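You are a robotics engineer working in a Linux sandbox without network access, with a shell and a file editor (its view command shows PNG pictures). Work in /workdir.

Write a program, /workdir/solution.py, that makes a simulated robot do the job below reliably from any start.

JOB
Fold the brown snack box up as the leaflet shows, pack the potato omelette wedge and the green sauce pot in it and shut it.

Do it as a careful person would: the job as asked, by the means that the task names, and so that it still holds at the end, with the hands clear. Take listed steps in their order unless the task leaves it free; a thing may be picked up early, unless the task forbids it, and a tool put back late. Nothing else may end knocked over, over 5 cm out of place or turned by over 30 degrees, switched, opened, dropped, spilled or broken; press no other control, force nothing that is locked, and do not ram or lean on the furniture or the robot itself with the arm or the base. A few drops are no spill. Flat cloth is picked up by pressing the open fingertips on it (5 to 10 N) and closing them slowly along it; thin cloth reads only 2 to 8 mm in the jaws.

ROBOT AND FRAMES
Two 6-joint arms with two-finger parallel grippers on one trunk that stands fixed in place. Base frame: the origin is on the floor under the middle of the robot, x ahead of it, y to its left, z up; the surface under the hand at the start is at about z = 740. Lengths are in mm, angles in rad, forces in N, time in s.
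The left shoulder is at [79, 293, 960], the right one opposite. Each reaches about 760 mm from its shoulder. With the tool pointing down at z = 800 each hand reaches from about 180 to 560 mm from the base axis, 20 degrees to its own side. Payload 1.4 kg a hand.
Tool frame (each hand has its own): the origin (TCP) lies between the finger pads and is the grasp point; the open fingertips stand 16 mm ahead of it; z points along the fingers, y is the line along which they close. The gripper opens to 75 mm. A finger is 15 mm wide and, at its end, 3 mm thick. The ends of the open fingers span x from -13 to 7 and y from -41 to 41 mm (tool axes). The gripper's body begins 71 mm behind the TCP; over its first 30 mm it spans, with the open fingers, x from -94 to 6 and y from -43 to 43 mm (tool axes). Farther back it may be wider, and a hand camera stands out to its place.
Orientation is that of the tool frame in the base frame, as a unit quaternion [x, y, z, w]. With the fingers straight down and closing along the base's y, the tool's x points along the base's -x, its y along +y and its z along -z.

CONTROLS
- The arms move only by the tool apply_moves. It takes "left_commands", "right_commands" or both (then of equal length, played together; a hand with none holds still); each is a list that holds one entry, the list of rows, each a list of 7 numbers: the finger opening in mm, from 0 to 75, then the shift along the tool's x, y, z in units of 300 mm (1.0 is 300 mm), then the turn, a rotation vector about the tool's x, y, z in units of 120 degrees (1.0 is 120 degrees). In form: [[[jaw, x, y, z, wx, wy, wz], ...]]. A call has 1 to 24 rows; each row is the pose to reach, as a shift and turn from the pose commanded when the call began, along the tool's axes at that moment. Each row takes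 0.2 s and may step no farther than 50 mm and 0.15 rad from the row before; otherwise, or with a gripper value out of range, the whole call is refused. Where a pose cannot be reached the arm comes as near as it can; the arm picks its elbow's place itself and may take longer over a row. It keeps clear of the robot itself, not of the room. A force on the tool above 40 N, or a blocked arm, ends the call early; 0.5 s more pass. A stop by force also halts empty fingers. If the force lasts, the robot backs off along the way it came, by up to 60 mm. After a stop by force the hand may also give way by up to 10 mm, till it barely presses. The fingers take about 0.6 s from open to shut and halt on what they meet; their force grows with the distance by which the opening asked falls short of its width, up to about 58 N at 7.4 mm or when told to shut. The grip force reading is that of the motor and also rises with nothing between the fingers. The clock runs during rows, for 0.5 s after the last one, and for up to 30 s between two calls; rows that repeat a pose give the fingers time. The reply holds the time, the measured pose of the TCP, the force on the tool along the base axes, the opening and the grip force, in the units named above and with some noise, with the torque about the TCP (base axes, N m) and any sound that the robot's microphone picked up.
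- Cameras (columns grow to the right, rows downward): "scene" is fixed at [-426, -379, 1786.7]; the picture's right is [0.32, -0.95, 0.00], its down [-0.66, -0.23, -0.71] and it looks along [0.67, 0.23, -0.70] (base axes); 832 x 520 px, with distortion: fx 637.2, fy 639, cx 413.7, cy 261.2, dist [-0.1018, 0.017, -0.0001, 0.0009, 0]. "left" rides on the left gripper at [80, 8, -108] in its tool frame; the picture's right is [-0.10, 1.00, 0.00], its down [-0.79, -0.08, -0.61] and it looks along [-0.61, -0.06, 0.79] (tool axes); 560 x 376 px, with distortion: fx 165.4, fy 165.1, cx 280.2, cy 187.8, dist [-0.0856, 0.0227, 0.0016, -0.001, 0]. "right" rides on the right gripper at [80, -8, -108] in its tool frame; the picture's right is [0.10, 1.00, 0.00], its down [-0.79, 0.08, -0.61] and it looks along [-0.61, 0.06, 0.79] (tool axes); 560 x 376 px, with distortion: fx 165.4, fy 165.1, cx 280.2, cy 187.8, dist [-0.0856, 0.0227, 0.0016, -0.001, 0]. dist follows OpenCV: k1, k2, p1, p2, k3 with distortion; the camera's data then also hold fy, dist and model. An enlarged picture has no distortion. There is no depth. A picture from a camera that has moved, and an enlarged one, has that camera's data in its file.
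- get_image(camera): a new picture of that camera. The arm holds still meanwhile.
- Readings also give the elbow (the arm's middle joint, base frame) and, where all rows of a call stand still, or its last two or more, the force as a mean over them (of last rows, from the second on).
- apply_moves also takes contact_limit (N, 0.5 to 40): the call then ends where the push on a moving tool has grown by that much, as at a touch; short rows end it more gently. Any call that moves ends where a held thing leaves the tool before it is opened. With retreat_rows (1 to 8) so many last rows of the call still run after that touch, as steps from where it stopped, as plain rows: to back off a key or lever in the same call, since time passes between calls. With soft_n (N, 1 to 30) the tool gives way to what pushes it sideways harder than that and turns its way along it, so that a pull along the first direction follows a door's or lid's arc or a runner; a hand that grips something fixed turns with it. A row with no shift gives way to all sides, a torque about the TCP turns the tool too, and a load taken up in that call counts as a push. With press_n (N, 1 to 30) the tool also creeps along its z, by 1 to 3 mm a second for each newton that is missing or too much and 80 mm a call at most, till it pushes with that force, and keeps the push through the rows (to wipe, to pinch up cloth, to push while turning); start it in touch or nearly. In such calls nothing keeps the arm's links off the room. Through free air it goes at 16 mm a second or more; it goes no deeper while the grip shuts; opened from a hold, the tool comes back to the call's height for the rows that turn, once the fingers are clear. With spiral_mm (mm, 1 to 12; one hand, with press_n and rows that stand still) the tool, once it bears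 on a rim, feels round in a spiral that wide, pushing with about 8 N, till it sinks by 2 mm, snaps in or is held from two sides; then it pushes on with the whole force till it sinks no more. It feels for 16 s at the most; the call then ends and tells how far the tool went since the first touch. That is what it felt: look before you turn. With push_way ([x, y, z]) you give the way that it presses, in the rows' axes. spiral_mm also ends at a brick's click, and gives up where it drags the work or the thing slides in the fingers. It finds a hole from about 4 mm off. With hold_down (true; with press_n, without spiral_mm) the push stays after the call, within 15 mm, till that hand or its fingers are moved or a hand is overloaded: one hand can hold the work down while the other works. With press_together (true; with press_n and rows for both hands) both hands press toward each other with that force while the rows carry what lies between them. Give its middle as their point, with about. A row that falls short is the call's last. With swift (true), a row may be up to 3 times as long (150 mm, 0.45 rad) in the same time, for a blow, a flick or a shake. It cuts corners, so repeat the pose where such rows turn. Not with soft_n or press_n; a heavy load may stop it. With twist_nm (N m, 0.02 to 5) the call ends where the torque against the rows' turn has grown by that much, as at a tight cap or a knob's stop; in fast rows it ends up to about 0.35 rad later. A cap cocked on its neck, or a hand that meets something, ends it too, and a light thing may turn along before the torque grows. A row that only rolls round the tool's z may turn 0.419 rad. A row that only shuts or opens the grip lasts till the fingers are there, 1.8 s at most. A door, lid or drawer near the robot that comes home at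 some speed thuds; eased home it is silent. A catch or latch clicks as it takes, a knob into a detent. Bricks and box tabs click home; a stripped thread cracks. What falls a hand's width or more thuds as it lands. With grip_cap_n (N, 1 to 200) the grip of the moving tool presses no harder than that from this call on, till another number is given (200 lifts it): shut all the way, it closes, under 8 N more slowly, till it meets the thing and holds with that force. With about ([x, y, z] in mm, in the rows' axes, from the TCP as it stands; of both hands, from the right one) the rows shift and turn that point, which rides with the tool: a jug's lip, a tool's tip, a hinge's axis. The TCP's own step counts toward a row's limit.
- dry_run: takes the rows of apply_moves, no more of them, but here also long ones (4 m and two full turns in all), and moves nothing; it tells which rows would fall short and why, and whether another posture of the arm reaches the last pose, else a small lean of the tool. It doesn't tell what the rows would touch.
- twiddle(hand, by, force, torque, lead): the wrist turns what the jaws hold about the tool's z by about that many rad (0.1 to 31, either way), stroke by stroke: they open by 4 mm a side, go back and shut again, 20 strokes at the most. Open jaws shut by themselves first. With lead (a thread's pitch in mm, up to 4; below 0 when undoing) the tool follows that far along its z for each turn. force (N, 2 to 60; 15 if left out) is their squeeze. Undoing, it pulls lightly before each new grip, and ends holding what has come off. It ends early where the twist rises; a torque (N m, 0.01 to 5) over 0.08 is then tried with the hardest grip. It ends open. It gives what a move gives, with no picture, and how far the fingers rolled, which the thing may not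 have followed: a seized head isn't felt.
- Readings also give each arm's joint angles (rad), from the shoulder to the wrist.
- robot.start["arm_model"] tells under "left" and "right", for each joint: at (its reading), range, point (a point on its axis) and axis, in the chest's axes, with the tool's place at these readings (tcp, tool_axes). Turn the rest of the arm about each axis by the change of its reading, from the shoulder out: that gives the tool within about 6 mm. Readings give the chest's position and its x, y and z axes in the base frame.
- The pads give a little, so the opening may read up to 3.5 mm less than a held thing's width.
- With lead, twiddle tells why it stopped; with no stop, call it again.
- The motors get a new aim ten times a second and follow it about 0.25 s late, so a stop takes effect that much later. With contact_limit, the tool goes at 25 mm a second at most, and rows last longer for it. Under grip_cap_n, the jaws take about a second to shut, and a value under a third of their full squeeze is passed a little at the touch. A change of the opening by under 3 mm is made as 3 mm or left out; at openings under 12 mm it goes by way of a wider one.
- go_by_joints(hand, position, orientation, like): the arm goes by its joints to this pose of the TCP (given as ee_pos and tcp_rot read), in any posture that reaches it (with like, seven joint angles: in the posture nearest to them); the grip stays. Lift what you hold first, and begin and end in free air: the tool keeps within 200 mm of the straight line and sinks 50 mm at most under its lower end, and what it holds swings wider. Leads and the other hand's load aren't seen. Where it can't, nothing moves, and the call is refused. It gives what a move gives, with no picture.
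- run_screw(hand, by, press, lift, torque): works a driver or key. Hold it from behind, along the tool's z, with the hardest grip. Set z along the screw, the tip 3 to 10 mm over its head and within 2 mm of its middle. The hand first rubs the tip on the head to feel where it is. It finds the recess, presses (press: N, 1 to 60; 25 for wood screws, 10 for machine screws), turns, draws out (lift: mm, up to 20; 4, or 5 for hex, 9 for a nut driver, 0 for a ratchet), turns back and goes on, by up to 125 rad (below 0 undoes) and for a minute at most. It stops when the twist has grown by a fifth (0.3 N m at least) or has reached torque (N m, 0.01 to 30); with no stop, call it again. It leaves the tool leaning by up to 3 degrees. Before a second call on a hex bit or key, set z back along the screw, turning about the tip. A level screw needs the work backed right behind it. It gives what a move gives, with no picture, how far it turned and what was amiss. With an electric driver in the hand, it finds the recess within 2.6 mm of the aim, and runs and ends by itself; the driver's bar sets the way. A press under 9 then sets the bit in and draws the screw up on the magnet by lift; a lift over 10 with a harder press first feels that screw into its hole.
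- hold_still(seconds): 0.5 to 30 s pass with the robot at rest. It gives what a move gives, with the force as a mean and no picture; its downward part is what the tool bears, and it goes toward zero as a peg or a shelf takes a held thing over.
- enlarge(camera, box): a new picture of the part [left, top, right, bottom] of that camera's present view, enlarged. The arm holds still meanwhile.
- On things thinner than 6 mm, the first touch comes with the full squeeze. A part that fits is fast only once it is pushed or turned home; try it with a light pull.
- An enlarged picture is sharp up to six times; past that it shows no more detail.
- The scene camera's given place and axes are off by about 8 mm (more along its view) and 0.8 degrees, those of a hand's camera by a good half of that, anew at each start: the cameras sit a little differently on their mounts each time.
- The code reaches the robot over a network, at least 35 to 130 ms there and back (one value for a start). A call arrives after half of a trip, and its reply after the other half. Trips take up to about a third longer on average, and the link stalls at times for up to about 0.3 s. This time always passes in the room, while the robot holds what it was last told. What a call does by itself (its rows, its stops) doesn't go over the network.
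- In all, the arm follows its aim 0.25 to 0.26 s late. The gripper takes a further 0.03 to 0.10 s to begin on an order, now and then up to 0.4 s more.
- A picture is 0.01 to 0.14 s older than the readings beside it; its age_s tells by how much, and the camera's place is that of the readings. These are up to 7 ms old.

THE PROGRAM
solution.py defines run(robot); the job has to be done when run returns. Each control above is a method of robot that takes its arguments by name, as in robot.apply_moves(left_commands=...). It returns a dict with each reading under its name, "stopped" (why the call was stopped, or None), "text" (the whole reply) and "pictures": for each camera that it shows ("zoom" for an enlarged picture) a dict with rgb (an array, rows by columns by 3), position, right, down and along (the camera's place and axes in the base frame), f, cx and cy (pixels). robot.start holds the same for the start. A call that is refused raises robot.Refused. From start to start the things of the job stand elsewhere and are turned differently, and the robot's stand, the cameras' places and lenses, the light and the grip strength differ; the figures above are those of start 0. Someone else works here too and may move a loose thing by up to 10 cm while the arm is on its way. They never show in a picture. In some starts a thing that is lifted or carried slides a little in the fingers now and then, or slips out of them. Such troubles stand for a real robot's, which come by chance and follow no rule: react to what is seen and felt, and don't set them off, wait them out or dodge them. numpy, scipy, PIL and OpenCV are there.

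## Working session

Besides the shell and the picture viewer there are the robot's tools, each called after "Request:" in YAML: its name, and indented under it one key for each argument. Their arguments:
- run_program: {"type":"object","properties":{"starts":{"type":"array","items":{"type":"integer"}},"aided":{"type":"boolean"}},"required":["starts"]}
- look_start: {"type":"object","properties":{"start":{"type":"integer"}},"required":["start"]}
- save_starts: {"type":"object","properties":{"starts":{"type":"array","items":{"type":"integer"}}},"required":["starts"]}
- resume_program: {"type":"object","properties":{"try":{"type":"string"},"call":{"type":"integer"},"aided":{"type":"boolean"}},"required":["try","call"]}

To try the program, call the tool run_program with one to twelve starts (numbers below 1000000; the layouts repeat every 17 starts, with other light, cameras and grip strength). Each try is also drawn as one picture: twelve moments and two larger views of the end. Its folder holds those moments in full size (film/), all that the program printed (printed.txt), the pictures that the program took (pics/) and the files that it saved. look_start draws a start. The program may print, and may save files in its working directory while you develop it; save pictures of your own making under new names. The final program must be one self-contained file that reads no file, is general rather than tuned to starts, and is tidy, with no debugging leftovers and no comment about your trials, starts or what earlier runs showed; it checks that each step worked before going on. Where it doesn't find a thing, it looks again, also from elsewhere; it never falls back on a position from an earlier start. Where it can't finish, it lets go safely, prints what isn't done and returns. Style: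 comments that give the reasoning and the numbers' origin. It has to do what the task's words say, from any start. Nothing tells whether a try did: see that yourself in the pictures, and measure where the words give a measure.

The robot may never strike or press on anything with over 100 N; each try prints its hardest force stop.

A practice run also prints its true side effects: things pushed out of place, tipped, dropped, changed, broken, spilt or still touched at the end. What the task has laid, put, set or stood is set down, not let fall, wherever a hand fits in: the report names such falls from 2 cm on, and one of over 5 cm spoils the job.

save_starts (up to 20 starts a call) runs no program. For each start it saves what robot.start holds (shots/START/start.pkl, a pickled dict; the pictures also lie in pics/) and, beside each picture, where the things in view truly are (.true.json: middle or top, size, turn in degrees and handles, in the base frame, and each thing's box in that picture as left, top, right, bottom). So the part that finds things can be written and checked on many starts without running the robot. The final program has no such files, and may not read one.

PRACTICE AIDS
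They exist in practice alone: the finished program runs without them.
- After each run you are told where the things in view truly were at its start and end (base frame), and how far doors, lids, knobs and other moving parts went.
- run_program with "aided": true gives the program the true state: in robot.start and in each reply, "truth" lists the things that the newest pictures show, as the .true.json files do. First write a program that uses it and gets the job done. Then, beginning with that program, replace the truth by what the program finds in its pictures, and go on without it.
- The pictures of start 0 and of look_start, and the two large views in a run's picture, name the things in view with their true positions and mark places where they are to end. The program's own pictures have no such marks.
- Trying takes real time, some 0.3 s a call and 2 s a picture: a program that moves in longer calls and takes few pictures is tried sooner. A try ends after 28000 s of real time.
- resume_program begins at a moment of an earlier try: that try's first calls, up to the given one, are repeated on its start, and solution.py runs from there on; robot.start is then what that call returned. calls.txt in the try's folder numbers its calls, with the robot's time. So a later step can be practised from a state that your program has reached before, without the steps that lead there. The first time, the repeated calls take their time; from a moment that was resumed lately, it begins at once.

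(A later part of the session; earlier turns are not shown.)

Request:
run_program:
  starts: [0,1,2,3,5,7,9,11,12,13,14,15]
  aided: true

```text
start 0: the program ran to its end; ended at 120 s after 68 calls; force stops 0; side effects: none; picture: runs/040_start0/film.png
truly, at the start (base frame, mm): brown snack box middle [408.0, -17.0, 741.0], turned 139.0 degrees; potato omelette wedge middle [696.0, 27.0, 752.0], turned -152.0 degrees; brown snack box inside top [407.0, -18.0, 742.0], turned 139.0 degrees; green sauce pot middle [537.0, 131.0, 754.0], turned 98.0 degrees; brown snack box right ear middle [381.0, 123.0, 741.0], turned to -0.0 degrees (shut 90.0, open 0.0); brown snack box right side wall middle [323.0, 56.0, 741.0], turned to -0.0 degrees (shut 90.0, open 0.0); brown snack box lid middle [288.0, -156.0, 741.0], turned to 0.0 degrees (shut 90.0, open 0.0); brown snack box back wall middle [347.0, -88.0, 741.0], turned to -0.0 degrees (shut 90.0, open 0.0); brown snack box wall top middle [490.0, 79.0, 741.0], turned to -0.0 degrees (shut 90.0, open 0.0); brown snack box front wall middle [468.0, 54.0, 741.0], turned to -0.0 degrees (shut 90.0, open 0.0); brown snack box inner wall middle [512.0, 104.0, 741.0], turned to -0.0 degrees (shut 90.0, open 0.0); brown snack box lid flap middle [233.0, -220.0, 741.0], turned to 0.0 degrees (shut 90.0, open 0.0); brown snack box left side wall middle [493.0, -90.0, 741.0], turned to -0.0 degrees (shut 90.0, open 0.0); brown snack box left ear middle [550.0, -22.0, 741.0], turned to -0.0 degrees (shut 90.0, open 0.0); leaflet middle [520.0, -425.0, 873.0], turned -129.0 degrees
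truly, at the end (base frame, mm): brown snack box middle [408.0, -17.0, 741.0], turned 139.0 degrees; potato omelette wedge middle [696.0, 27.0, 752.0], turned -152.0 degrees; brown snack box inside top [407.0, -18.0, 742.0], turned 139.0 degrees; green sauce pot middle [537.0, 131.0, 754.0], turned 98.0 degrees; brown snack box lid flap middle [233.0, -220.0, 741.0], turned to 0.0 degrees (shut 90.0, open 0.0); leaflet middle [520.0, -425.0, 873.0], turned -129.0 degrees; brown snack box lid middle [288.0, -156.0, 741.0], turned to 0.0 degrees (shut 90.0, open 0.0); brown snack box right ear middle [381.0, 123.0, 741.0], turned to -0.0 degrees (shut 90.0, open 0.0); brown snack box back wall middle [347.0, -88.0, 741.0], turned to -0.0 degrees (shut 90.0, open 0.0); brown snack box right side wall middle [323.0, 56.0, 741.0], turned to -0.0 degrees (shut 90.0, open 0.0); brown snack box left side wall middle [493.0, -90.0, 741.0], turned to -0.0 degrees (shut 90.0, open 0.0); brown snack box inner wall middle [512.0, 104.0, 741.0], turned to -0.0 degrees (shut 90.0, open 0.0); brown snack box wall top middle [490.0, 79.0, 741.0], turned to -0.0 degrees (shut 90.0, open 0.0); brown snack box front wall middle [468.0, 54.0, 741.0], turned to -0.0 degrees (shut 90.0, open 0.0)
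truly, parts that move: brown snack box right ear turns from 90 (shut) to 0 (open) degrees: -0 at the start, -0 to -0 on the way, -0 at the end; brown snack box right side wall turns from 90 (shut) to 0 (open) degrees: -0 at the start, -0 to -0 on the way, -0 at the end; brown snack box lid turns from 90 (shut) to 0 (open) degrees: 0 at the start, 0 to 0 on the way, 0 at the end; brown snack box back wall turns from 90 (shut) to 0 (open) degrees: -0 at the start, -0 to -0 on the way, -0 at the end; brown snack box wall top turns from 90 (shut) to 0 (open) degrees: -0 at the start, -0 to -0 on the way, -0 at the end; brown snack box front wall turns from 90 (shut) to 0 (open) degrees: -0 at the start, -0 to -0 on the way, -0 at the end; brown snack box inner wall turns from 90 (shut) to 0 (open) degrees: -0 at the start, -0 to -0 on the way, -0 at the end; brown snack box lid flap turns from 90 (shut) to 0 (open) degrees: 0 at the start, 0 to 0 on the way, 0 at the end
left 102
right 130

start 1: the program ran to its end; ended at 102 s after 68 calls; force stops 0; side effects: none; picture: runs/040_start1/film.png
truly, at the start (base frame, mm): brown snack box middle [312.0, -105.0, 741.0], turned 111.0 degrees; potato omelette wedge middle [568.0, 39.0, 752.0], turned 44.0 degrees; brown snack box inside top [311.0, -106.0, 742.0], turned 111.0 degrees; green sauce pot middle [449.0, 63.0, 752.0], turned -67.0 degrees; brown snack box left side wall middle [353.0, -210.0, 741.0], turned to -0.0 degrees (shut 90.0, open 0.0); brown snack box left ear middle [436.0, -177.0, 741.0], turned to -0.0 degrees (shut 90.0, open 0.0); brown snack box back wall middle [226.0, -139.0, 741.0], turned to -0.0 degrees (shut 90.0, open 0.0); brown snack box front wall middle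 [399.0, -71.0, 741.0], turned to -0.0 degrees (shut 90.0, open 0.0); brown snack box wall top middle [430.0, -59.0, 741.0], turned to -0.0 degrees (shut 90.0, open 0.0); brown snack box inner wall middle [461.0, -48.0, 741.0], turned to -0.0 degrees (shut 90.0, open 0.0); leaflet middle [477.0, -430.0, 873.0], turned -138.0 degrees; brown snack box lid middle [142.0, -171.0, 741.0], turned to -0.0 degrees (shut 90.0, open 0.0); brown snack box right side wall middle [272.0, -1.0, 741.0], turned to -0.0 degrees (shut 90.0, open 0.0); brown snack box right ear middle [355.0, 31.0, 741.0], turned to -0.0 degrees (shut 90.0, open 0.0)
truly, at the end (base frame, mm): brown snack box middle [312.0, -105.0, 741.0], turned 111.0 degrees; potato omelette wedge middle [568.0, 39.0, 752.0], turned 44.0 degrees; brown snack box inside top [311.0, -106.0, 742.0], turned 111.0 degrees; green sauce pot middle [449.0, 63.0, 752.0], turned -67.0 degrees; leaflet middle [477.0, -430.0, 873.0], turned -138.0 degrees; brown snack box left side wall middle [353.0, -210.0, 741.0], turned to -0.0 degrees (shut 90.0, open 0.0); brown snack box back wall middle [226.0, -139.0, 741.0], turned to -0.0 degrees (shut 90.0, open 0.0); brown snack box left ear middle [436.0, -177.0, 741.0], turned to -0.0 degrees (shut 90.0, open 0.0); brown snack box lid middle [142.0, -171.0, 741.0], turned to -0.0 degrees (shut 90.0, open 0.0); brown snack box front wall middle [399.0, -71.0, 741.0], turned to -0.0 degrees (shut 90.0, open 0.0); brown snack box wall top middle [430.0, -59.0, 741.0], turned to -0.0 degrees (shut 90.0, open 0.0); brown snack box right ear middle [355.0, 31.0, 741.0], turned to -0.0 degrees (shut 90.0, open 0.0); brown snack box inner wall middle [461.0, -48.0, 741.0], turned to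 -0.0 degrees (shut 90.0, open 0.0); brown snack box right side wall middle [272.0, -1.0, 741.0], turned to -0.0 degrees (shut 90.0, open 0.0)
truly, parts that move: brown snack box left side wall turns from 90 (shut) to 0 (open) degrees: -0 at the start, -0 to -0 on the way, -0 at the end; brown snack box left ear turns from 90 (shut) to 0 (open) degrees: -0 at the start, -0 to -0 on the way, -0 at the end; brown snack box back wall turns from 90 (shut) to 0 (open) degrees: -0 at the start, -0 to -0 on the way, -0 at the end; brown snack box front wall turns from 90 (shut) to 0 (open) degrees: -0 at the start, -0 to -0 on the way, -0 at the end; brown snack box wall top turns from 90 (shut) to 0 (open) degrees: -0 at the start, -0 to -0 on the way, -0 at the end; brown snack box inner wall turns from 90 (shut) to 0 (open) degrees: -0 at the start, -0 to -0 on the way, -0 at the end; brown snack box lid turns from 90 (shut) to 0 (open) degrees: -0 at the start, -0 to -0 on the way, -0 at the end; brown snack box right side wall turns from 90 (shut) to 0 (open) degrees: -0 at the start, -0 to -0 on the way, -0 at the end
left 68
right 146

start 2: the program ran to its end; ended at 109 s after 69 calls; force stops 0; side effects: none; picture: runs/040_start2/film.png
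truly, at the start (base frame, mm): brown snack box middle [471.0, -155.0, 741.0], turned -172.0 degrees; potato omelette wedge middle [572.0, 141.0, 752.0], turned 125.0 degrees; brown snack box inside top [471.0, -156.0, 742.0], turned -172.0 degrees; green sauce pot middle [442.0, 67.0, 752.0], turned 43.0 degrees; brown snack box right side wall middle [360.0, -170.0, 741.0], turned to -0.0 degrees (shut 90.0, open 0.0); brown snack box right ear middle [348.0, -82.0, 741.0], turned to -0.0 degrees (shut 90.0, open 0.0); brown snack box back wall middle [484.0, -247.0, 741.0], turned to -0.0 degrees (shut 90.0, open 0.0); brown snack box front wall middle [458.0, -62.0, 741.0], turned to -0.0 degrees (shut 90.0, open 0.0); brown snack box lid middle [496.0, -336.0, 741.0], turned to -0.0 degrees (shut 90.0, open 0.0); brown snack box wall top middle [454.0, -29.0, 741.0], turned to -0.0 degrees (shut 90.0, open 0.0); brown snack box inner wall middle [449.0, 3.0, 741.0], turned to -0.0 degrees (shut 90.0, open 0.0); brown snack box left side wall middle [582.0, -139.0, 741.0], turned to -0.0 degrees (shut 90.0, open 0.0); brown snack box lid flap middle [507.0, -420.0, 741.0], turned to 0.0 degrees (shut 90.0, open 0.0); brown snack box left ear middle [569.0, -51.0, 741.0], turned to -0.0 degrees (shut 90.0, open 0.0); raw quail middle [471.0, 728.0, 771.0], turned -87.0 degrees
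truly, at the end (base frame, mm): brown snack box middle [471.0, -155.0, 741.0], turned -172.0 degrees; potato omelette wedge middle [572.0, 141.0, 752.0], turned 125.0 degrees; brown snack box inside top [471.0, -156.0, 742.0], turned -172.0 degrees; green sauce pot middle [442.0, 67.0, 752.0], turned 43.0 degrees; brown snack box right side wall middle [360.0, -170.0, 741.0], turned to -0.0 degrees (shut 90.0, open 0.0); brown snack box back wall middle [484.0, -247.0, 741.0], turned to -0.0 degrees (shut 90.0, open 0.0); brown snack box lid middle [496.0, -336.0, 741.0], turned to -0.0 degrees (shut 90.0, open 0.0); brown snack box right ear middle [348.0, -82.0, 741.0], turned to -0.0 degrees (shut 90.0, open 0.0); brown snack box lid flap middle [507.0, -420.0, 741.0], turned to 0.0 degrees (shut 90.0, open 0.0); brown snack box front wall middle [458.0, -62.0, 741.0], turned to -0.0 degrees (shut 90.0, open 0.0)
truly, parts that move: brown snack box right side wall turns from 90 (shut) to 0 (open) degrees: -0 at the start, -0 to -0 on the way, -0 at the end; brown snack box right ear turns from 90 (shut) to 0 (open) degrees: -0 at the start, -0 to -0 on the way, -0 at the end; brown snack box back wall turns from 90 (shut) to 0 (open) degrees: -0 at the start, -0 to -0 on the way, -0 at the end; brown snack box front wall turns from 90 (shut) to 0 (open) degrees: -0 at the start, -0 to -0 on the way, -0 at the end; brown snack box lid turns from 90 (shut) to 0 (open) degrees: -0 at the start, -0 to -0 on the way, -0 at the end; brown snack box wall top turns from 90 (shut) to 0 (open) degrees: -0 at the start, -0 to -0 on the way, -0 at the end; brown snack box inner wall turns from 90 (shut) to 0 (open) degrees: -0 at the start, -0 to -0 on the way, -0 at the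 end; brown snack box left side wall turns from 90 (shut) to 0 (open) degrees: -0 at the start, -0 to -0 on the way, -0 at the end
left 40
right 152

start 3: the program ran to its end; ended at 108 s after 69 calls; force stops 0; side effects: none; picture: runs/040_start3/film.png
truly, at the start (base frame, mm): brown snack box middle [331.0, -57.0, 741.0], turned 120.0 degrees; potato omelette wedge middle [563.0, -10.0, 752.0], turned 91.0 degrees; brown snack box inside top [330.0, -58.0, 742.0], turned 120.0 degrees; green sauce pot middle [393.0, 93.0, 754.0], turned 102.0 degrees; brown snack box back wall middle [250.0, -103.0, 741.0], turned to -0.0 degrees (shut 90.0, open 0.0); brown snack box left side wall middle [386.0, -155.0, 741.0], turned to -0.0 degrees (shut 90.0, open 0.0); brown snack box lid middle [172.0, -147.0, 741.0], turned to 0.0 degrees (shut 90.0, open 0.0); brown snack box front wall middle [412.0, -11.0, 741.0], turned to -0.0 degrees (shut 90.0, open 0.0); brown snack box left ear middle [464.0, -110.0, 741.0], turned to -0.0 degrees (shut 90.0, open 0.0); brown snack box right side wall middle [276.0, 40.0, 741.0], turned to -0.0 degrees (shut 90.0, open 0.0); brown snack box wall top middle [441.0, 5.0, 741.0], turned to 0.0 degrees (shut 90.0, open 0.0); brown snack box lid flap middle [98.0, -189.0, 741.0], turned to 0.0 degrees (shut 90.0, open 0.0); brown snack box right ear middle [353.0, 84.0, 741.0], turned to -0.0 degrees (shut 90.0, open 0.0); brown snack box inner wall middle [470.0, 22.0, 741.0], turned to 0.0 degrees (shut 90.0, open 0.0); leaflet middle [473.0, -460.0, 873.0], turned -135.0 degrees
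truly, at the end (base frame, mm): brown snack box middle [331.0, -57.0, 741.0], turned 120.0 degrees; potato omelette wedge middle [563.0, -10.0, 752.0], turned 91.0 degrees; brown snack box inside top [330.0, -58.0, 742.0], turned 120.0 degrees; green sauce pot middle [393.0, 93.0, 754.0], turned 102.0 degrees; leaflet middle [473.0, -460.0, 873.0], turned -135.0 degrees; brown snack box left side wall middle [386.0, -155.0, 741.0], turned to -0.0 degrees (shut 90.0, open 0.0); brown snack box lid middle [172.0, -147.0, 741.0], turned to 0.0 degrees (shut 90.0, open 0.0); brown snack box back wall middle [250.0, -103.0, 741.0], turned to -0.0 degrees (shut 90.0, open 0.0); brown snack box right ear middle [353.0, 84.0, 741.0], turned to -0.0 degrees (shut 90.0, open 0.0); brown snack box lid flap middle [98.0, -189.0, 741.0], turned to 0.0 degrees (shut 90.0, open 0.0); brown snack box left ear middle [464.0, -110.0, 741.0], turned to -0.0 degrees (shut 90.0, open 0.0); brown snack box right side wall middle [276.0, 40.0, 741.0], turned to -0.0 degrees (shut 90.0, open 0.0)
truly, parts that move: brown snack box back wall turns from 90 (shut) to 0 (open) degrees: -0 at the start, -0 to -0 on the way, -0 at the end; brown snack box left side wall turns from 90 (shut) to 0 (open) degrees: -0 at the start, -0 to -0 on the way, -0 at the end; brown snack box lid turns from 90 (shut) to 0 (open) degrees: 0 at the start, 0 to 0 on the way, 0 at the end; brown snack box front wall turns from 90 (shut) to 0 (open) degrees: -0 at the start, -0 to -0 on the way, -0 at the end; brown snack box left ear turns from 90 (shut) to 0 (open) degrees: -0 at the start, -0 to -0 on the way, -0 at the end; brown snack box right side wall turns from 90 (shut) to 0 (open) degrees: -0 at the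 start, -0 to -0 on the way, -0 at the end; brown snack box wall top turns from 90 (shut) to 0 (open) degrees: 0 at the start, 0 to 0 on the way, 0 at the end; brown snack box lid flap turns from 90 (shut) to 0 (open) degrees: 0 at the start, 0 to 0 on the way, 0 at the end
left 82
right 139

start 5: the program ran to its end; ended at 97 s after 67 calls; force stops 0; side effects: none; picture: runs/040_start5/film.png
truly, at the start (base frame, mm): brown snack box middle [435.0, -148.0, 741.0], turned 105.0 degrees; potato omelette wedge middle [709.0, -65.0, 752.0], turned -150.0 degrees; brown snack box inside top [433.0, -149.0, 742.0], turned 105.0 degrees; green sauce pot middle [635.0, 186.0, 752.0], turned 120.0 degrees; brown snack box back wall middle [344.0, -172.0, 741.0], turned to -0.0 degrees (shut 90.0, open 0.0); brown snack box lid middle [258.0, -195.0, 741.0], turned to -0.0 degrees (shut 90.0, open 0.0); brown snack box left side wall middle [463.0, -257.0, 741.0], turned to -0.0 degrees (shut 90.0, open 0.0); brown snack box lid flap middle [176.0, -217.0, 741.0], turned to 0.0 degrees (shut 90.0, open 0.0); brown snack box right side wall middle [406.0, -40.0, 741.0], turned to -0.0 degrees (shut 90.0, open 0.0); brown snack box front wall middle [525.0, -124.0, 741.0], turned to -0.0 degrees (shut 90.0, open 0.0); brown snack box left ear middle [549.0, -233.0, 741.0], turned to -0.0 degrees (shut 90.0, open 0.0); brown snack box wall top middle [557.0, -116.0, 741.0], turned to -0.0 degrees (shut 90.0, open 0.0); brown snack box right ear middle [492.0, -17.0, 741.0], turned to -0.0 degrees (shut 90.0, open 0.0); brown snack box inner wall middle [589.0, -107.0, 741.0], turned to -0.0 degrees (shut 90.0, open 0.0); leaflet middle [614.0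, -383.0, 873.0], turned -147.0 degrees
truly, at the end (base frame, mm): brown snack box middle [435.0, -148.0, 741.0], turned 105.0 degrees; potato omelette wedge middle [709.0, -65.0, 752.0], turned -150.0 degrees; brown snack box inside top [433.0, -149.0, 742.0], turned 105.0 degrees; green sauce pot middle [635.0, 186.0, 752.0], turned 120.0 degrees; brown snack box lid middle [258.0, -195.0, 741.0], turned to -0.0 degrees (shut 90.0, open 0.0); brown snack box back wall middle [344.0, -172.0, 741.0], turned to -0.0 degrees (shut 90.0, open 0.0); brown snack box lid flap middle [176.0, -217.0, 741.0], turned to 0.0 degrees (shut 90.0, open 0.0); brown snack box left side wall middle [463.0, -257.0, 741.0], turned to -0.0 degrees (shut 90.0, open 0.0); leaflet middle [614.0, -383.0, 873.0], turned -147.0 degrees; brown snack box left ear middle [549.0, -233.0, 741.0], turned to -0.0 degrees (shut 90.0, open 0.0); brown snack box right side wall middle [406.0, -40.0, 741.0], turned to -0.0 degrees (shut 90.0, open 0.0); brown snack box front wall middle [525.0, -124.0, 741.0], turned to -0.0 degrees (shut 90.0, open 0.0)
truly, parts that move: brown snack box back wall turns from 90 (shut) to 0 (open) degrees: -0 at the start, -0 to -0 on the way, -0 at the end; brown snack box lid turns from 90 (shut) to 0 (open) degrees: -0 at the start, -0 to -0 on the way, -0 at the end; brown snack box left side wall turns from 90 (shut) to 0 (open) degrees: -0 at the start, -0 to -0 on the way, -0 at the end; brown snack box lid flap turns from 90 (shut) to 0 (open) degrees: 0 at the start, 0 to 0 on the way, 0 at the end; brown snack box right side wall turns from 90 (shut) to 0 (open) degrees: -0 at the start, -0 to -0 on the way, -0 at the end; brown snack box front wall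 turns from 90 (shut) to 0 (open) degrees: -0 at the start, -0 to -0 on the way, -0 at the end; brown snack box left ear turns from 90 (shut) to 0 (open) degrees: -0 at the start, -0 to -0 on the way, -0 at the end; brown snack box wall top turns from 90 (shut) to 0 (open) degrees: -0 at the start, -0 to -0 on the way, -0 at the end
left 54
right 164

start 7: the program ran to its end; ended at 107 s after 68 calls; force stops 0; side effects: none; picture: runs/040_start7/film.png
truly, at the start (base frame, mm): brown snack box middle [402.0, -202.0, 741.0], turned 162.0 degrees; potato omelette wedge middle [491.0, 206.0, 752.0], turned 57.0 degrees; brown snack box inside top [402.0, -203.0, 742.0], turned 162.0 degrees; green sauce pot middle [445.0, 81.0, 752.0], turned 163.0 degrees; brown snack box lid flap middle [318.0, -456.0, 741.0], turned to 0.0 degrees (shut 90.0, open 0.0); brown snack box lid middle [344.0, -375.0, 741.0], turned to -0.0 degrees (shut 90.0, open 0.0); brown snack box back wall middle [373.0, -290.0, 741.0], turned to -0.0 degrees (shut 90.0, open 0.0); raw quail middle [371.0, 728.0, 771.0], turned -87.0 degrees; wooden spit handle middle [480.0, 720.0, 753.0], turned -90.0 degrees; brown snack box right side wall middle [296.0, -166.0, 741.0], turned to -0.0 degrees (shut 90.0, open 0.0)
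truly, at the end (base frame, mm): brown snack box middle [402.0, -202.0, 741.0], turned 162.0 degrees; potato omelette wedge middle [491.0, 206.0, 752.0], turned 57.0 degrees; brown snack box inside top [402.0, -203.0, 742.0], turned 162.0 degrees; green sauce pot middle [445.0, 81.0, 752.0], turned 163.0 degrees; brown snack box back wall middle [373.0, -290.0, 741.0], turned to -0.0 degrees (shut 90.0, open 0.0); brown snack box lid middle [344.0, -375.0, 741.0], turned to -0.0 degrees (shut 90.0, open 0.0); brown snack box right side wall middle [296.0, -166.0, 741.0], turned to -0.0 degrees (shut 90.0, open 0.0); brown snack box lid flap middle [318.0, -456.0, 741.0], turned to 0.0 degrees (shut 90.0, open 0.0); brown snack box left side wall middle [508.0, -237.0, 741.0], turned to -0.0 degrees (shut 90.0, open 0.0); brown snack box right ear middle [324.0, -82.0, 741.0], turned to -0.0 degrees (shut 90.0, open 0.0); brown snack box front wall middle [431.0, -113.0, 741.0], turned to -0.0 degrees (shut 90.0, open 0.0); brown snack box wall top middle [442.0, -82.0, 741.0], turned to -0.0 degrees (shut 90.0, open 0.0); brown snack box left ear middle [536.0, -152.0, 741.0], turned to -0.0 degrees (shut 90.0, open 0.0); brown snack box inner wall middle [452.0, -50.0, 741.0], turned to -0.0 degrees (shut 90.0, open 0.0)
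truly, parts that move: brown snack box lid flap turns from 90 (shut) to 0 (open) degrees: 0 at the start, 0 to 0 on the way, 0 at the end; brown snack box lid turns from 90 (shut) to 0 (open) degrees: -0 at the start, -0 to -0 on the way, -0 at the end; brown snack box back wall turns from 90 (shut) to 0 (open) degrees: -0 at the start, -0 to -0 on the way, -0 at the end; brown snack box right side wall turns from 90 (shut) to 0 (open) degrees: -0 at the start, -0 to -0 on the way, -0 at the end; brown snack box left side wall turns from 90 (shut) to 0 (open) degrees: -0 at the start, -0 to -0 on the way, -0 at the end; brown snack box right ear turns from 90 (shut) to 0 (open) degrees: -0 at the start, -0 to -0 on the way, -0 at the end; brown snack box front wall turns from 90 (shut) to 0 (open) degrees: -0 at the start, -0 to -0 on the way, -0 at the end; brown snack box wall top turns from 90 (shut) to 0 (open) degrees: -0 at the start, -0 to -0 on the way, -0 at the end
left 33
a move fell short (out of reach)
right 208

start 9: the program ran to its end; ended at 112 s after 70 calls; force stops 0; side effects: none; picture: runs/040_start9/film.png
truly, at the start (base frame, mm): brown snack box middle [354.0, -129.0, 741.0], turned 170.0 degrees; potato omelette wedge middle [604.0, 15.0, 752.0], turned -131.0 degrees; brown snack box inside top [354.0, -130.0, 742.0], turned 170.0 degrees; green sauce pot middle [493.0, 136.0, 752.0], turned -4.0 degrees; brown snack box back wall middle [339.0, -221.0, 741.0], turned to -0.0 degrees (shut 90.0, open 0.0); brown snack box lid middle [324.0, -309.0, 741.0], turned to -0.0 degrees (shut 90.0, open 0.0); brown snack box right side wall middle [244.0, -110.0, 741.0], turned to -0.0 degrees (shut 90.0, open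 0.0); brown snack box left side wall middle [465.0, -148.0, 741.0], turned to -0.0 degrees (shut 90.0, open 0.0); brown snack box lid flap middle [310.0, -393.0, 741.0], turned to 0.0 degrees (shut 90.0, open 0.0); leaflet middle [588.0, -264.0, 873.0], turned -125.0 degrees; brown snack box front wall middle [370.0, -37.0, 741.0], turned to -0.0 degrees (shut 90.0, open 0.0); brown snack box right ear middle [259.0, -23.0, 741.0], turned to -0.0 degrees (shut 90.0, open 0.0); brown snack box wall top middle [376.0, -4.0, 741.0], turned to -0.0 degrees (shut 90.0, open 0.0); brown snack box left ear middle [479.0, -60.0, 741.0], turned to -0.0 degrees (shut 90.0, open 0.0); brown snack box inner wall middle [381.0, 28.0, 741.0], turned to -0.0 degrees (shut 90.0, open 0.0)
truly, at the end (base frame, mm): brown snack box middle [354.0, -129.0, 741.0], turned 170.0 degrees; potato omelette wedge middle [604.0, 15.0, 752.0], turned -131.0 degrees; brown snack box inside top [354.0, -130.0, 742.0], turned 170.0 degrees; green sauce pot middle [493.0, 136.0, 752.0], turned -4.0 degrees; brown snack box lid middle [324.0, -309.0, 741.0], turned to -0.0 degrees (shut 90.0, open 0.0); brown snack box back wall middle [339.0, -221.0, 741.0], turned to -0.0 degrees (shut 90.0, open 0.0); brown snack box lid flap middle [310.0, -393.0, 741.0], turned to 0.0 degrees (shut 90.0, open 0.0); leaflet middle [588.0, -264.0, 873.0], turned -125.0 degrees; brown snack box right side wall middle [244.0, -110.0, 741.0], turned to -0.0 degrees (shut 90.0, open 0.0); brown snack box left side wall middle [465.0, -148.0, 741.0], turned to -0.0 degrees (shut 90.0, open 0.0); brown snack box front wall middle [370.0, -37.0, 741.0], turned to -0.0 degrees (shut 90.0, open 0.0); brown snack box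 right ear middle [259.0, -23.0, 741.0], turned to -0.0 degrees (shut 90.0, open 0.0); brown snack box inner wall middle [381.0, 28.0, 741.0], turned to -0.0 degrees (shut 90.0, open 0.0); brown snack box left ear middle [479.0, -60.0, 741.0], turned to -0.0 degrees (shut 90.0, open 0.0)
truly, parts that move: brown snack box back wall turns from 90 (shut) to 0 (open) degrees: -0 at the start, -0 to -0 on the way, -0 at the end; brown snack box lid turns from 90 (shut) to 0 (open) degrees: -0 at the start, -0 to -0 on the way, -0 at the end; brown snack box right side wall turns from 90 (shut) to 0 (open) degrees: -0 at the start, -0 to -0 on the way, -0 at the end; brown snack box left side wall turns from 90 (shut) to 0 (open) degrees: -0 at the start, -0 to -0 on the way, -0 at the end; brown snack box lid flap turns from 90 (shut) to 0 (open) degrees: 0 at the start, 0 to 0 on the way, 0 at the end; brown snack box front wall turns from 90 (shut) to 0 (open) degrees: -0 at the start, -0 to -0 on the way, -0 at the end; brown snack box right ear turns from 90 (shut) to 0 (open) degrees: -0 at the start, -0 to -0 on the way, -0 at the end; brown snack box wall top turns from 90 (shut) to 0 (open) degrees: -0 at the start, -0 to -0 on the way, -0 at the end
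left 53
right 168

start 11: the program ran to its end; ended at 100 s after 68 calls; force stops 0; side effects: none; picture: runs/040_start11/film.png
truly, at the start (base frame, mm): brown snack box middle [351.0, -175.0, 741.0], turned 151.0 degrees; potato omelette wedge middle [581.0, -121.0, 752.0], turned 85.0 degrees; brown snack box inside top [350.0, -176.0, 742.0], turned 151.0 degrees; green sauce pot middle [357.0, 27.0, 754.0], turned -16.0 degrees; brown snack box right ear middle [297.0, -43.0, 741.0], turned to -0.0 degrees (shut 90.0, open 0.0); brown snack box back wall middle [305.0, -257.0, 741.0], turned to 0.0 degrees (shut 90.0, open 0.0); brown snack box right side wall middle [253.0, -120.0, 741.0], turned to 0.0 degrees (shut 90.0, open 0.0); brown snack box lid middle [261.0, -335.0, 741.0], turned to 0.0 degrees (shut 90.0, open 0.0); brown snack box inner wall middle [429.0, -36.0, 741.0], turned to -0.0 degrees (shut 90.0, open 0.0); brown snack box wall top middle [413.0, -65.0, 741.0], turned to -0.0 degrees (shut 90.0, open 0.0); brown snack box front wall middle [397.0, -94.0, 741.0], turned to -0.0 degrees (shut 90.0, open 0.0); brown snack box left side wall middle [448.0, -231.0, 741.0], turned to -0.0 degrees (shut 90.0, open 0.0); leaflet middle [431.0, -473.0, 873.0], turned -146.0 degrees; brown snack box lid flap middle [219.0, -409.0, 741.0], turned to 0.0 degrees (shut 90.0, open 0.0); brown snack box left ear middle [492.0, -153.0, 741.0], turned to -0.0 degrees (shut 90.0, open 0.0)
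truly, at the end (base frame, mm): brown snack box middle [351.0, -175.0, 741.0], turned 151.0 degrees; potato omelette wedge middle [581.0, -121.0, 752.0], turned 85.0 degrees; brown snack box inside top [350.0, -176.0, 742.0], turned 151.0 degrees; green sauce pot middle [357.0, 27.0, 754.0], turned -16.0 degrees; leaflet middle [431.0, -473.0, 873.0], turned -146.0 degrees; brown snack box back wall middle [305.0, -257.0, 741.0], turned to 0.0 degrees (shut 90.0, open 0.0); brown snack box lid middle [261.0, -335.0, 741.0], turned to 0.0 degrees (shut 90.0, open 0.0); brown snack box lid flap middle [219.0, -409.0, 741.0], turned to 0.0 degrees (shut 90.0, open 0.0); brown snack box left side wall middle [448.0, -231.0, 741.0], turned to -0.0 degrees (shut 90.0, open 0.0); brown snack box right side wall middle [253.0, -120.0, 741.0], turned to 0.0 degrees (shut 90.0, open 0.0); brown snack box front wall middle [397.0, -94.0, 741.0], turned to -0.0 degrees (shut 90.0, open 0.0); brown snack box left ear middle [492.0, -153.0, 741.0], turned to -0.0 degrees (shut 90.0, open 0.0); brown snack box right ear middle [297.0, -43.0, 741.0], turned to -0.0 degrees (shut 90.0, open 0.0); brown snack box wall top middle [413.0, -65.0, 741.0], turned to -0.0 degrees (shut 90.0, open 0.0); brown snack box inner wall middle [429.0, -36.0, 741.0], turned to -0.0 degrees (shut 90.0, open 0.0)
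truly, parts that move: brown snack box right ear turns from 90 (shut) to 0 (open) degrees: -0 at the start, -0 to -0 on the way, -0 at the end; brown snack box back wall turns from 90 (shut) to 0 (open) degrees: 0 at the start, 0 to 0 on the way, 0 at the end; brown snack box right side wall turns from 90 (shut) to 0 (open) degrees: 0 at the start, 0 to 0 on the way, 0 at the end; brown snack box lid turns from 90 (shut) to 0 (open) degrees: 0 at the start, 0 to 0 on the way, 0 at the end; brown snack box inner wall turns from 90 (shut) to 0 (open) degrees: -0 at the start, -0 to -0 on the way, -0 at the end; brown snack box wall top turns from 90 (shut) to 0 (open) degrees: -0 at the start, -0 to -0 on the way, -0 at the end; brown snack box front wall turns from 90 (shut) to 0 (open) degrees: -0 at the start, -0 to -0 on the way, -0 at the end; brown snack box left side wall turns from 90 (shut) to 0 (open) degrees: -0 at the start, -0 to -0 on the way, -0 at the end
left 50
right 172

start 12: the program ran to its end; ended at 101 s after 67 calls; force stops 0; side effects: none; picture: runs/040_start12/film.png
truly, at the start (base frame, mm): brown snack box middle [257.0, -149.0, 741.0], turned 101.0 degrees; potato omelette wedge middle [612.0, 33.0, 752.0], turned 178.0 degrees; brown snack box inside top [256.0, -150.0, 742.0], turned 101.0 degrees; green sauce pot middle [342.0, 97.0, 752.0], turned -95.0 degrees; brown snack box left ear middle [366.0, -242.0, 741.0], turned to -0.0 degrees (shut 90.0, open 0.0); brown snack box left side wall middle [279.0, -259.0, 741.0], turned to -0.0 degrees (shut 90.0, open 0.0); brown snack box front wall middle [349.0, -132.0, 741.0], turned to -0.0 degrees (shut 90.0, open 0.0); brown snack box wall top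 middle [382.0, -125.0, 741.0], turned to -0.0 degrees (shut 90.0, open 0.0); brown snack box inner wall middle [414.0, -119.0, 741.0], turned to -0.0 degrees (shut 90.0, open 0.0); leaflet middle [510.0, -362.0, 873.0], turned -118.0 degrees; brown snack box back wall middle [166.0, -167.0, 741.0], turned to -0.0 degrees (shut 90.0, open 0.0); brown snack box right ear middle [324.0, -23.0, 741.0], turned to -0.0 degrees (shut 90.0, open 0.0); brown snack box right side wall middle [236.0, -39.0, 741.0], turned to -0.0 degrees (shut 90.0, open 0.0)
truly, at the end (base frame, mm): brown snack box middle [257.0, -149.0, 741.0], turned 101.0 degrees; potato omelette wedge middle [612.0, 33.0, 752.0], turned 178.0 degrees; brown snack box inside top [256.0, -150.0, 742.0], turned 101.0 degrees; green sauce pot middle [342.0, 97.0, 752.0], turned -95.0 degrees; leaflet middle [510.0, -362.0, 873.0], turned -118.0 degrees; brown snack box left side wall middle [279.0, -259.0, 741.0], turned to -0.0 degrees (shut 90.0, open 0.0); brown snack box left ear middle [366.0, -242.0, 741.0], turned to -0.0 degrees (shut 90.0, open 0.0); brown snack box front wall middle [349.0, -132.0, 741.0], turned to -0.0 degrees (shut 90.0, open 0.0); brown snack box back wall middle [166.0, -167.0, 741.0], turned to -0.0 degrees (shut 90.0, open 0.0); brown snack box wall top middle [382.0, -125.0, 741.0], turned to -0.0 degrees (shut 90.0, open 0.0); brown snack box inner wall middle [414.0, -119.0, 741.0], turned to -0.0 degrees (shut 90.0, open 0.0); brown snack box right side wall middle [236.0, -39.0, 741.0], turned to -0.0 degrees (shut 90.0, open 0.0); brown snack box right ear middle [324.0, -23.0, 741.0], turned to -0.0 degrees (shut 90.0, open 0.0)
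truly, parts that move: brown snack box left ear turns from 90 (shut) to 0 (open) degrees: -0 at the start, -0 to -0 on the way, -0 at the end; brown snack box left side wall turns from 90 (shut) to 0 (open) degrees: -0 at the start, -0 to -0 on the way, -0 at the end; brown snack box front wall turns from 90 (shut) to 0 (open) degrees: -0 at the start, -0 to -0 on the way, -0 at the end; brown snack box wall top turns from 90 (shut) to 0 (open) degrees: -0 at the start, -0 to -0 on the way, -0 at the end; brown snack box inner wall turns from 90 (shut) to 0 (open) degrees: -0 at the start, -0 to -0 on the way, -0 at the end; brown snack box back wall turns from 90 (shut) to 0 (open) degrees: -0 at the start, -0 to -0 on the way, -0 at the end; brown snack box right ear turns from 90 (shut) to 0 (open) degrees: -0 at the start, -0 to -0 on the way, -0 at the end; brown snack box right side wall turns from 90 (shut) to 0 (open) degrees: -0 at the start, -0 to -0 on the way, -0 at the end
left 44
right 118

start 13: the program ran to its end; ended at 115 s after 70 calls; force stops 0; side effects: none; picture: runs/040_start13/film.png
truly, at the start (base frame, mm): brown snack box middle [340.0, -87.0, 741.0], turned 136.0 degrees; potato omelette wedge middle [528.0, 88.0, 752.0], turned 19.0 degrees; brown snack box inside top [339.0, -87.0, 742.0], turned 136.0 degrees; green sauce pot middle [706.0, 96.0, 752.0], turned 118.0 degrees; brown snack box left side wall middle [420.0, -165.0, 741.0], turned to -0.0 degrees (shut 90.0, open 0.0); brown snack box back wall middle [274.0, -153.0, 741.0], turned to -0.0 degrees (shut 90.0, open 0.0); brown snack box left ear middle [482.0, -101.0, 741.0], turned to -0.0 degrees (shut 90.0, open 0.0); brown snack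 box lid middle [212.0, -217.0, 741.0], turned to -0.0 degrees (shut 90.0, open 0.0); brown snack box front wall middle [405.0, -20.0, 741.0], turned to -0.0 degrees (shut 90.0, open 0.0); brown snack box right side wall middle [259.0, -8.0, 741.0], turned to -0.0 degrees (shut 90.0, open 0.0); brown snack box wall top middle [428.0, 4.0, 741.0], turned to -0.0 degrees (shut 90.0, open 0.0); brown snack box inner wall middle [451.0, 28.0, 741.0], turned to -0.0 degrees (shut 90.0, open 0.0); brown snack box lid flap middle [152.0, -278.0, 741.0], turned to 0.0 degrees (shut 90.0, open 0.0); brown snack box right ear middle [322.0, 55.0, 741.0], turned to -0.0 degrees (shut 90.0, open 0.0); leaflet middle [439.0, -477.0, 873.0], turned -156.0 degrees
truly, at the end (base frame, mm): brown snack box middle [340.0, -87.0, 741.0], turned 136.0 degrees; potato omelette wedge middle [528.0, 88.0, 752.0], turned 19.0 degrees; brown snack box inside top [339.0, -87.0, 742.0], turned 136.0 degrees; green sauce pot middle [706.0, 96.0, 752.0], turned 118.0 degrees; leaflet middle [439.0, -477.0, 873.0], turned -156.0 degrees; brown snack box lid middle [212.0, -217.0, 741.0], turned to -0.0 degrees (shut 90.0, open 0.0); brown snack box lid flap middle [152.0, -278.0, 741.0], turned to 0.0 degrees (shut 90.0, open 0.0); brown snack box back wall middle [274.0, -153.0, 741.0], turned to -0.0 degrees (shut 90.0, open 0.0); brown snack box left side wall middle [420.0, -165.0, 741.0], turned to -0.0 degrees (shut 90.0, open 0.0); brown snack box right ear middle [322.0, 55.0, 741.0], turned to -0.0 degrees (shut 90.0, open 0.0); brown snack box left ear middle [482.0, -101.0, 741.0], turned to -0.0 degrees (shut 90.0, open 0.0); brown snack box right side wall middle [259.0, -8.0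, 741.0], turned to -0.0 degrees (shut 90.0, open 0.0); brown snack box front wall middle [405.0, -20.0, 741.0], turned to -0.0 degrees (shut 90.0, open 0.0)
truly, parts that move: brown snack box left side wall turns from 90 (shut) to 0 (open) degrees: -0 at the start, -0 to -0 on the way, -0 at the end; brown snack box back wall turns from 90 (shut) to 0 (open) degrees: -0 at the start, -0 to -0 on the way, -0 at the end; brown snack box left ear turns from 90 (shut) to 0 (open) degrees: -0 at the start, -0 to -0 on the way, -0 at the end; brown snack box lid turns from 90 (shut) to 0 (open) degrees: -0 at the start, -0 to -0 on the way, -0 at the end; brown snack box front wall turns from 90 (shut) to 0 (open) degrees: -0 at the start, -0 to -0 on the way, -0 at the end; brown snack box right side wall turns from 90 (shut) to 0 (open) degrees: -0 at the start, -0 to -0 on the way, -0 at the end; brown snack box wall top turns from 90 (shut) to 0 (open) degrees: -0 at the start, -0 to -0 on the way, -0 at the end; brown snack box inner wall turns from 90 (shut) to 0 (open) degrees: -0 at the start, -0 to -0 on the way, -0 at the end
left 68
right 163

start 14: the program ran to its end; ended at 106 s after 68 calls; force stops 0; side effects: none; picture: runs/040_start14/film.png
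truly, at the start (base frame, mm): brown snack box middle [407.0, -211.0, 741.0], turned 145.0 degrees; potato omelette wedge middle [576.0, 106.0, 752.0], turned 57.0 degrees; brown snack box inside top [406.0, -212.0, 742.0], turned 145.0 degrees; green sauce pot middle [399.0, 167.0, 752.0], turned -35.0 degrees; brown snack box right side wall middle [315.0, -146.0, 741.0], turned to -0.0 degrees (shut 90.0, open 0.0); raw quail middle [320.0, 678.0, 771.0], turned -87.0 degrees; wooden spit handle middle [430.0, 670.0, 753.0], turned -90.0 degrees; brown snack box right ear middle [367.0, -73.0, 741.0], turned to -0.0 degrees (shut 90.0, open 0.0); brown snack box back wall middle [353.0, -287.0, 741.0], turned to -0.0 degrees (shut 90.0, open 0.0); brown snack box front wall middle [461.0, -134.0, 741.0], turned to -0.0 degrees (shut 90.0, open 0.0); brown snack box wall top middle [480.0, -107.0, 741.0], turned to -0.0 degrees (shut 90.0, open 0.0); brown snack box inner wall middle [499.0, -80.0, 741.0], turned to -0.0 degrees (shut 90.0, open 0.0); brown snack box lid middle [301.0, -360.0, 741.0], turned to 0.0 degrees (shut 90.0, open 0.0); brown snack box left side wall middle [498.0, -275.0, 741.0], turned to -0.0 degrees (shut 90.0, open 0.0); brown snack box left ear middle [549.0, -202.0, 741.0], turned to -0.0 degrees (shut 90.0, open 0.0); raw quail middle [320.0, 804.0, 771.0], turned -95.0 degrees
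truly, at the end (base frame, mm): brown snack box middle [407.0, -211.0, 741.0], turned 145.0 degrees; potato omelette wedge middle [576.0, 106.0, 752.0], turned 57.0 degrees; brown snack box inside top [406.0, -212.0, 742.0], turned 145.0 degrees; green sauce pot middle [399.0, 167.0, 752.0], turned -35.0 degrees; brown snack box back wall middle [353.0, -287.0, 741.0], turned to -0.0 degrees (shut 90.0, open 0.0); brown snack box lid middle [301.0, -360.0, 741.0], turned to 0.0 degrees (shut 90.0, open 0.0); brown snack box lid flap middle [252.0, -429.0, 741.0], turned to 0.0 degrees (shut 90.0, open 0.0); brown snack box right side wall middle [315.0, -146.0, 741.0], turned to -0.0 degrees (shut 90.0, open 0.0); brown snack box left side wall middle [498.0, -275.0, 741.0], turned to -0.0 degrees (shut 90.0, open 0.0); brown snack box front wall middle [461.0, -134.0, 741.0], turned to -0.0 degrees (shut 90.0, open 0.0); brown snack box right ear middle [367.0, -73.0, 741.0], turned to -0.0 degrees (shut 90.0, open 0.0); brown snack box wall top middle [480.0, -107.0, 741.0], turned to -0.0 degrees (shut 90.0, open 0.0); brown snack box left ear middle [549.0, -202.0, 741.0], turned to -0.0 degrees (shut 90.0, open 0.0); brown snack box inner wall middle [499.0, -80.0, 741.0], turned to -0.0 degrees (shut 90.0, open 0.0)
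truly, parts that move: brown snack box right side wall turns from 90 (shut) to 0 (open) degrees: -0 at the start, -0 to -0 on the way, -0 at the end; brown snack box right ear turns from 90 (shut) to 0 (open) degrees: -0 at the start, -0 to -0 on the way, -0 at the end; brown snack box back wall turns from 90 (shut) to 0 (open) degrees: -0 at the start, -0 to -0 on the way, -0 at the end; brown snack box front wall turns from 90 (shut) to 0 (open) degrees: -0 at the start, -0 to -0 on the way, -0 at the end; brown snack box wall top turns from 90 (shut) to 0 (open) degrees: -0 at the start, -0 to -0 on the way, -0 at the end; brown snack box inner wall turns from 90 (shut) to 0 (open) degrees: -0 at the start, -0 to -0 on the way, -0 at the end; brown snack box lid turns from 90 (shut) to 0 (open) degrees: 0 at the start, 0 to 0 on the way, 0 at the end; brown snack box left side wall turns from 90 (shut) to 0 (open) degrees: -0 at the start, -0 to -0 on the way, -0 at the end
left 29
right 200

start 15: the program ran to its end; ended at 115 s after 70 calls; force stops 0; side effects: none; picture: runs/040_start15/film.png
truly, at the start (base frame, mm): brown snack box middle [378.0, -58.0, 741.0], turned 154.0 degrees; potato omelette wedge middle [493.0, 197.0, 752.0], turned 100.0 degrees; brown snack box inside top [377.0, -59.0, 742.0], turned 154.0 degrees; green sauce pot middle [610.0, -80.0, 752.0], turned 157.0 degrees; brown snack box back wall middle [336.0, -142.0, 741.0], turned to -0.0 degrees (shut 90.0, open 0.0); brown snack box lid middle [297.0, -222.0, 741.0], turned to -0.0 degrees (shut 90.0, open 0.0); brown snack box right side wall middle [277.0, -9.0, 741.0], turned to -0.0 degrees (shut 90.0, open 0.0); brown snack box left side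 wall middle [478.0, -108.0, 741.0], turned to -0.0 degrees (shut 90.0, open 0.0); brown snack box lid flap middle [259.0, -298.0, 741.0], turned to 0.0 degrees (shut 90.0, open 0.0); brown snack box front wall middle [419.0, 25.0, 741.0], turned to -0.0 degrees (shut 90.0, open 0.0); brown snack box right ear middle [317.0, 71.0, 741.0], turned to -0.0 degrees (shut 90.0, open 0.0); brown snack box wall top middle [434.0, 55.0, 741.0], turned to -0.0 degrees (shut 90.0, open 0.0); brown snack box left ear middle [517.0, -28.0, 741.0], turned to -0.0 degrees (shut 90.0, open 0.0); brown snack box inner wall middle [448.0, 85.0, 741.0], turned to -0.0 degrees (shut 90.0, open 0.0); leaflet middle [475.0, -439.0, 873.0], turned -132.0 degrees
truly, at the end (base frame, mm): brown snack box middle [378.0, -58.0, 741.0], turned 154.0 degrees; potato omelette wedge middle [493.0, 197.0, 752.0], turned 100.0 degrees; brown snack box inside top [377.0, -59.0, 742.0], turned 154.0 degrees; green sauce pot middle [610.0, -80.0, 752.0], turned 157.0 degrees; leaflet middle [475.0, -439.0, 873.0], turned -132.0 degrees; brown snack box lid flap middle [259.0, -298.0, 741.0], turned to 0.0 degrees (shut 90.0, open 0.0); brown snack box lid middle [297.0, -222.0, 741.0], turned to -0.0 degrees (shut 90.0, open 0.0); brown snack box back wall middle [336.0, -142.0, 741.0], turned to -0.0 degrees (shut 90.0, open 0.0); brown snack box right ear middle [317.0, 71.0, 741.0], turned to -0.0 degrees (shut 90.0, open 0.0); brown snack box left side wall middle [478.0, -108.0, 741.0], turned to -0.0 degrees (shut 90.0, open 0.0); brown snack box inner wall middle [448.0, 85.0, 741.0], turned to -0.0 degrees (shut 90.0, open 0.0); brown snack box wall top middle [434.0, 55.0, 741.0], turned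 to -0.0 degrees (shut 90.0, open 0.0); brown snack box right side wall middle [277.0, -9.0, 741.0], turned to -0.0 degrees (shut 90.0, open 0.0); brown snack box front wall middle [419.0, 25.0, 741.0], turned to -0.0 degrees (shut 90.0, open 0.0)
truly, parts that move: brown snack box back wall turns from 90 (shut) to 0 (open) degrees: -0 at the start, -0 to -0 on the way, -0 at the end; brown snack box lid turns from 90 (shut) to 0 (open) degrees: -0 at the start, -0 to -0 on the way, -0 at the end; brown snack box right side wall turns from 90 (shut) to 0 (open) degrees: -0 at the start, -0 to -0 on the way, -0 at the end; brown snack box left side wall turns from 90 (shut) to 0 (open) degrees: -0 at the start, -0 to -0 on the way, -0 at the end; brown snack box lid flap turns from 90 (shut) to 0 (open) degrees: 0 at the start, 0 to 0 on the way, 0 at the end; brown snack box front wall turns from 90 (shut) to 0 (open) degrees: -0 at the start, -0 to -0 on the way, -0 at the end; brown snack box right ear turns from 90 (shut) to 0 (open) degrees: -0 at the start, -0 to -0 on the way, -0 at the end; brown snack box wall top turns from 90 (shut) to 0 (open) degrees: -0 at the start, -0 to -0 on the way, -0 at the end
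left 88
right 153
```

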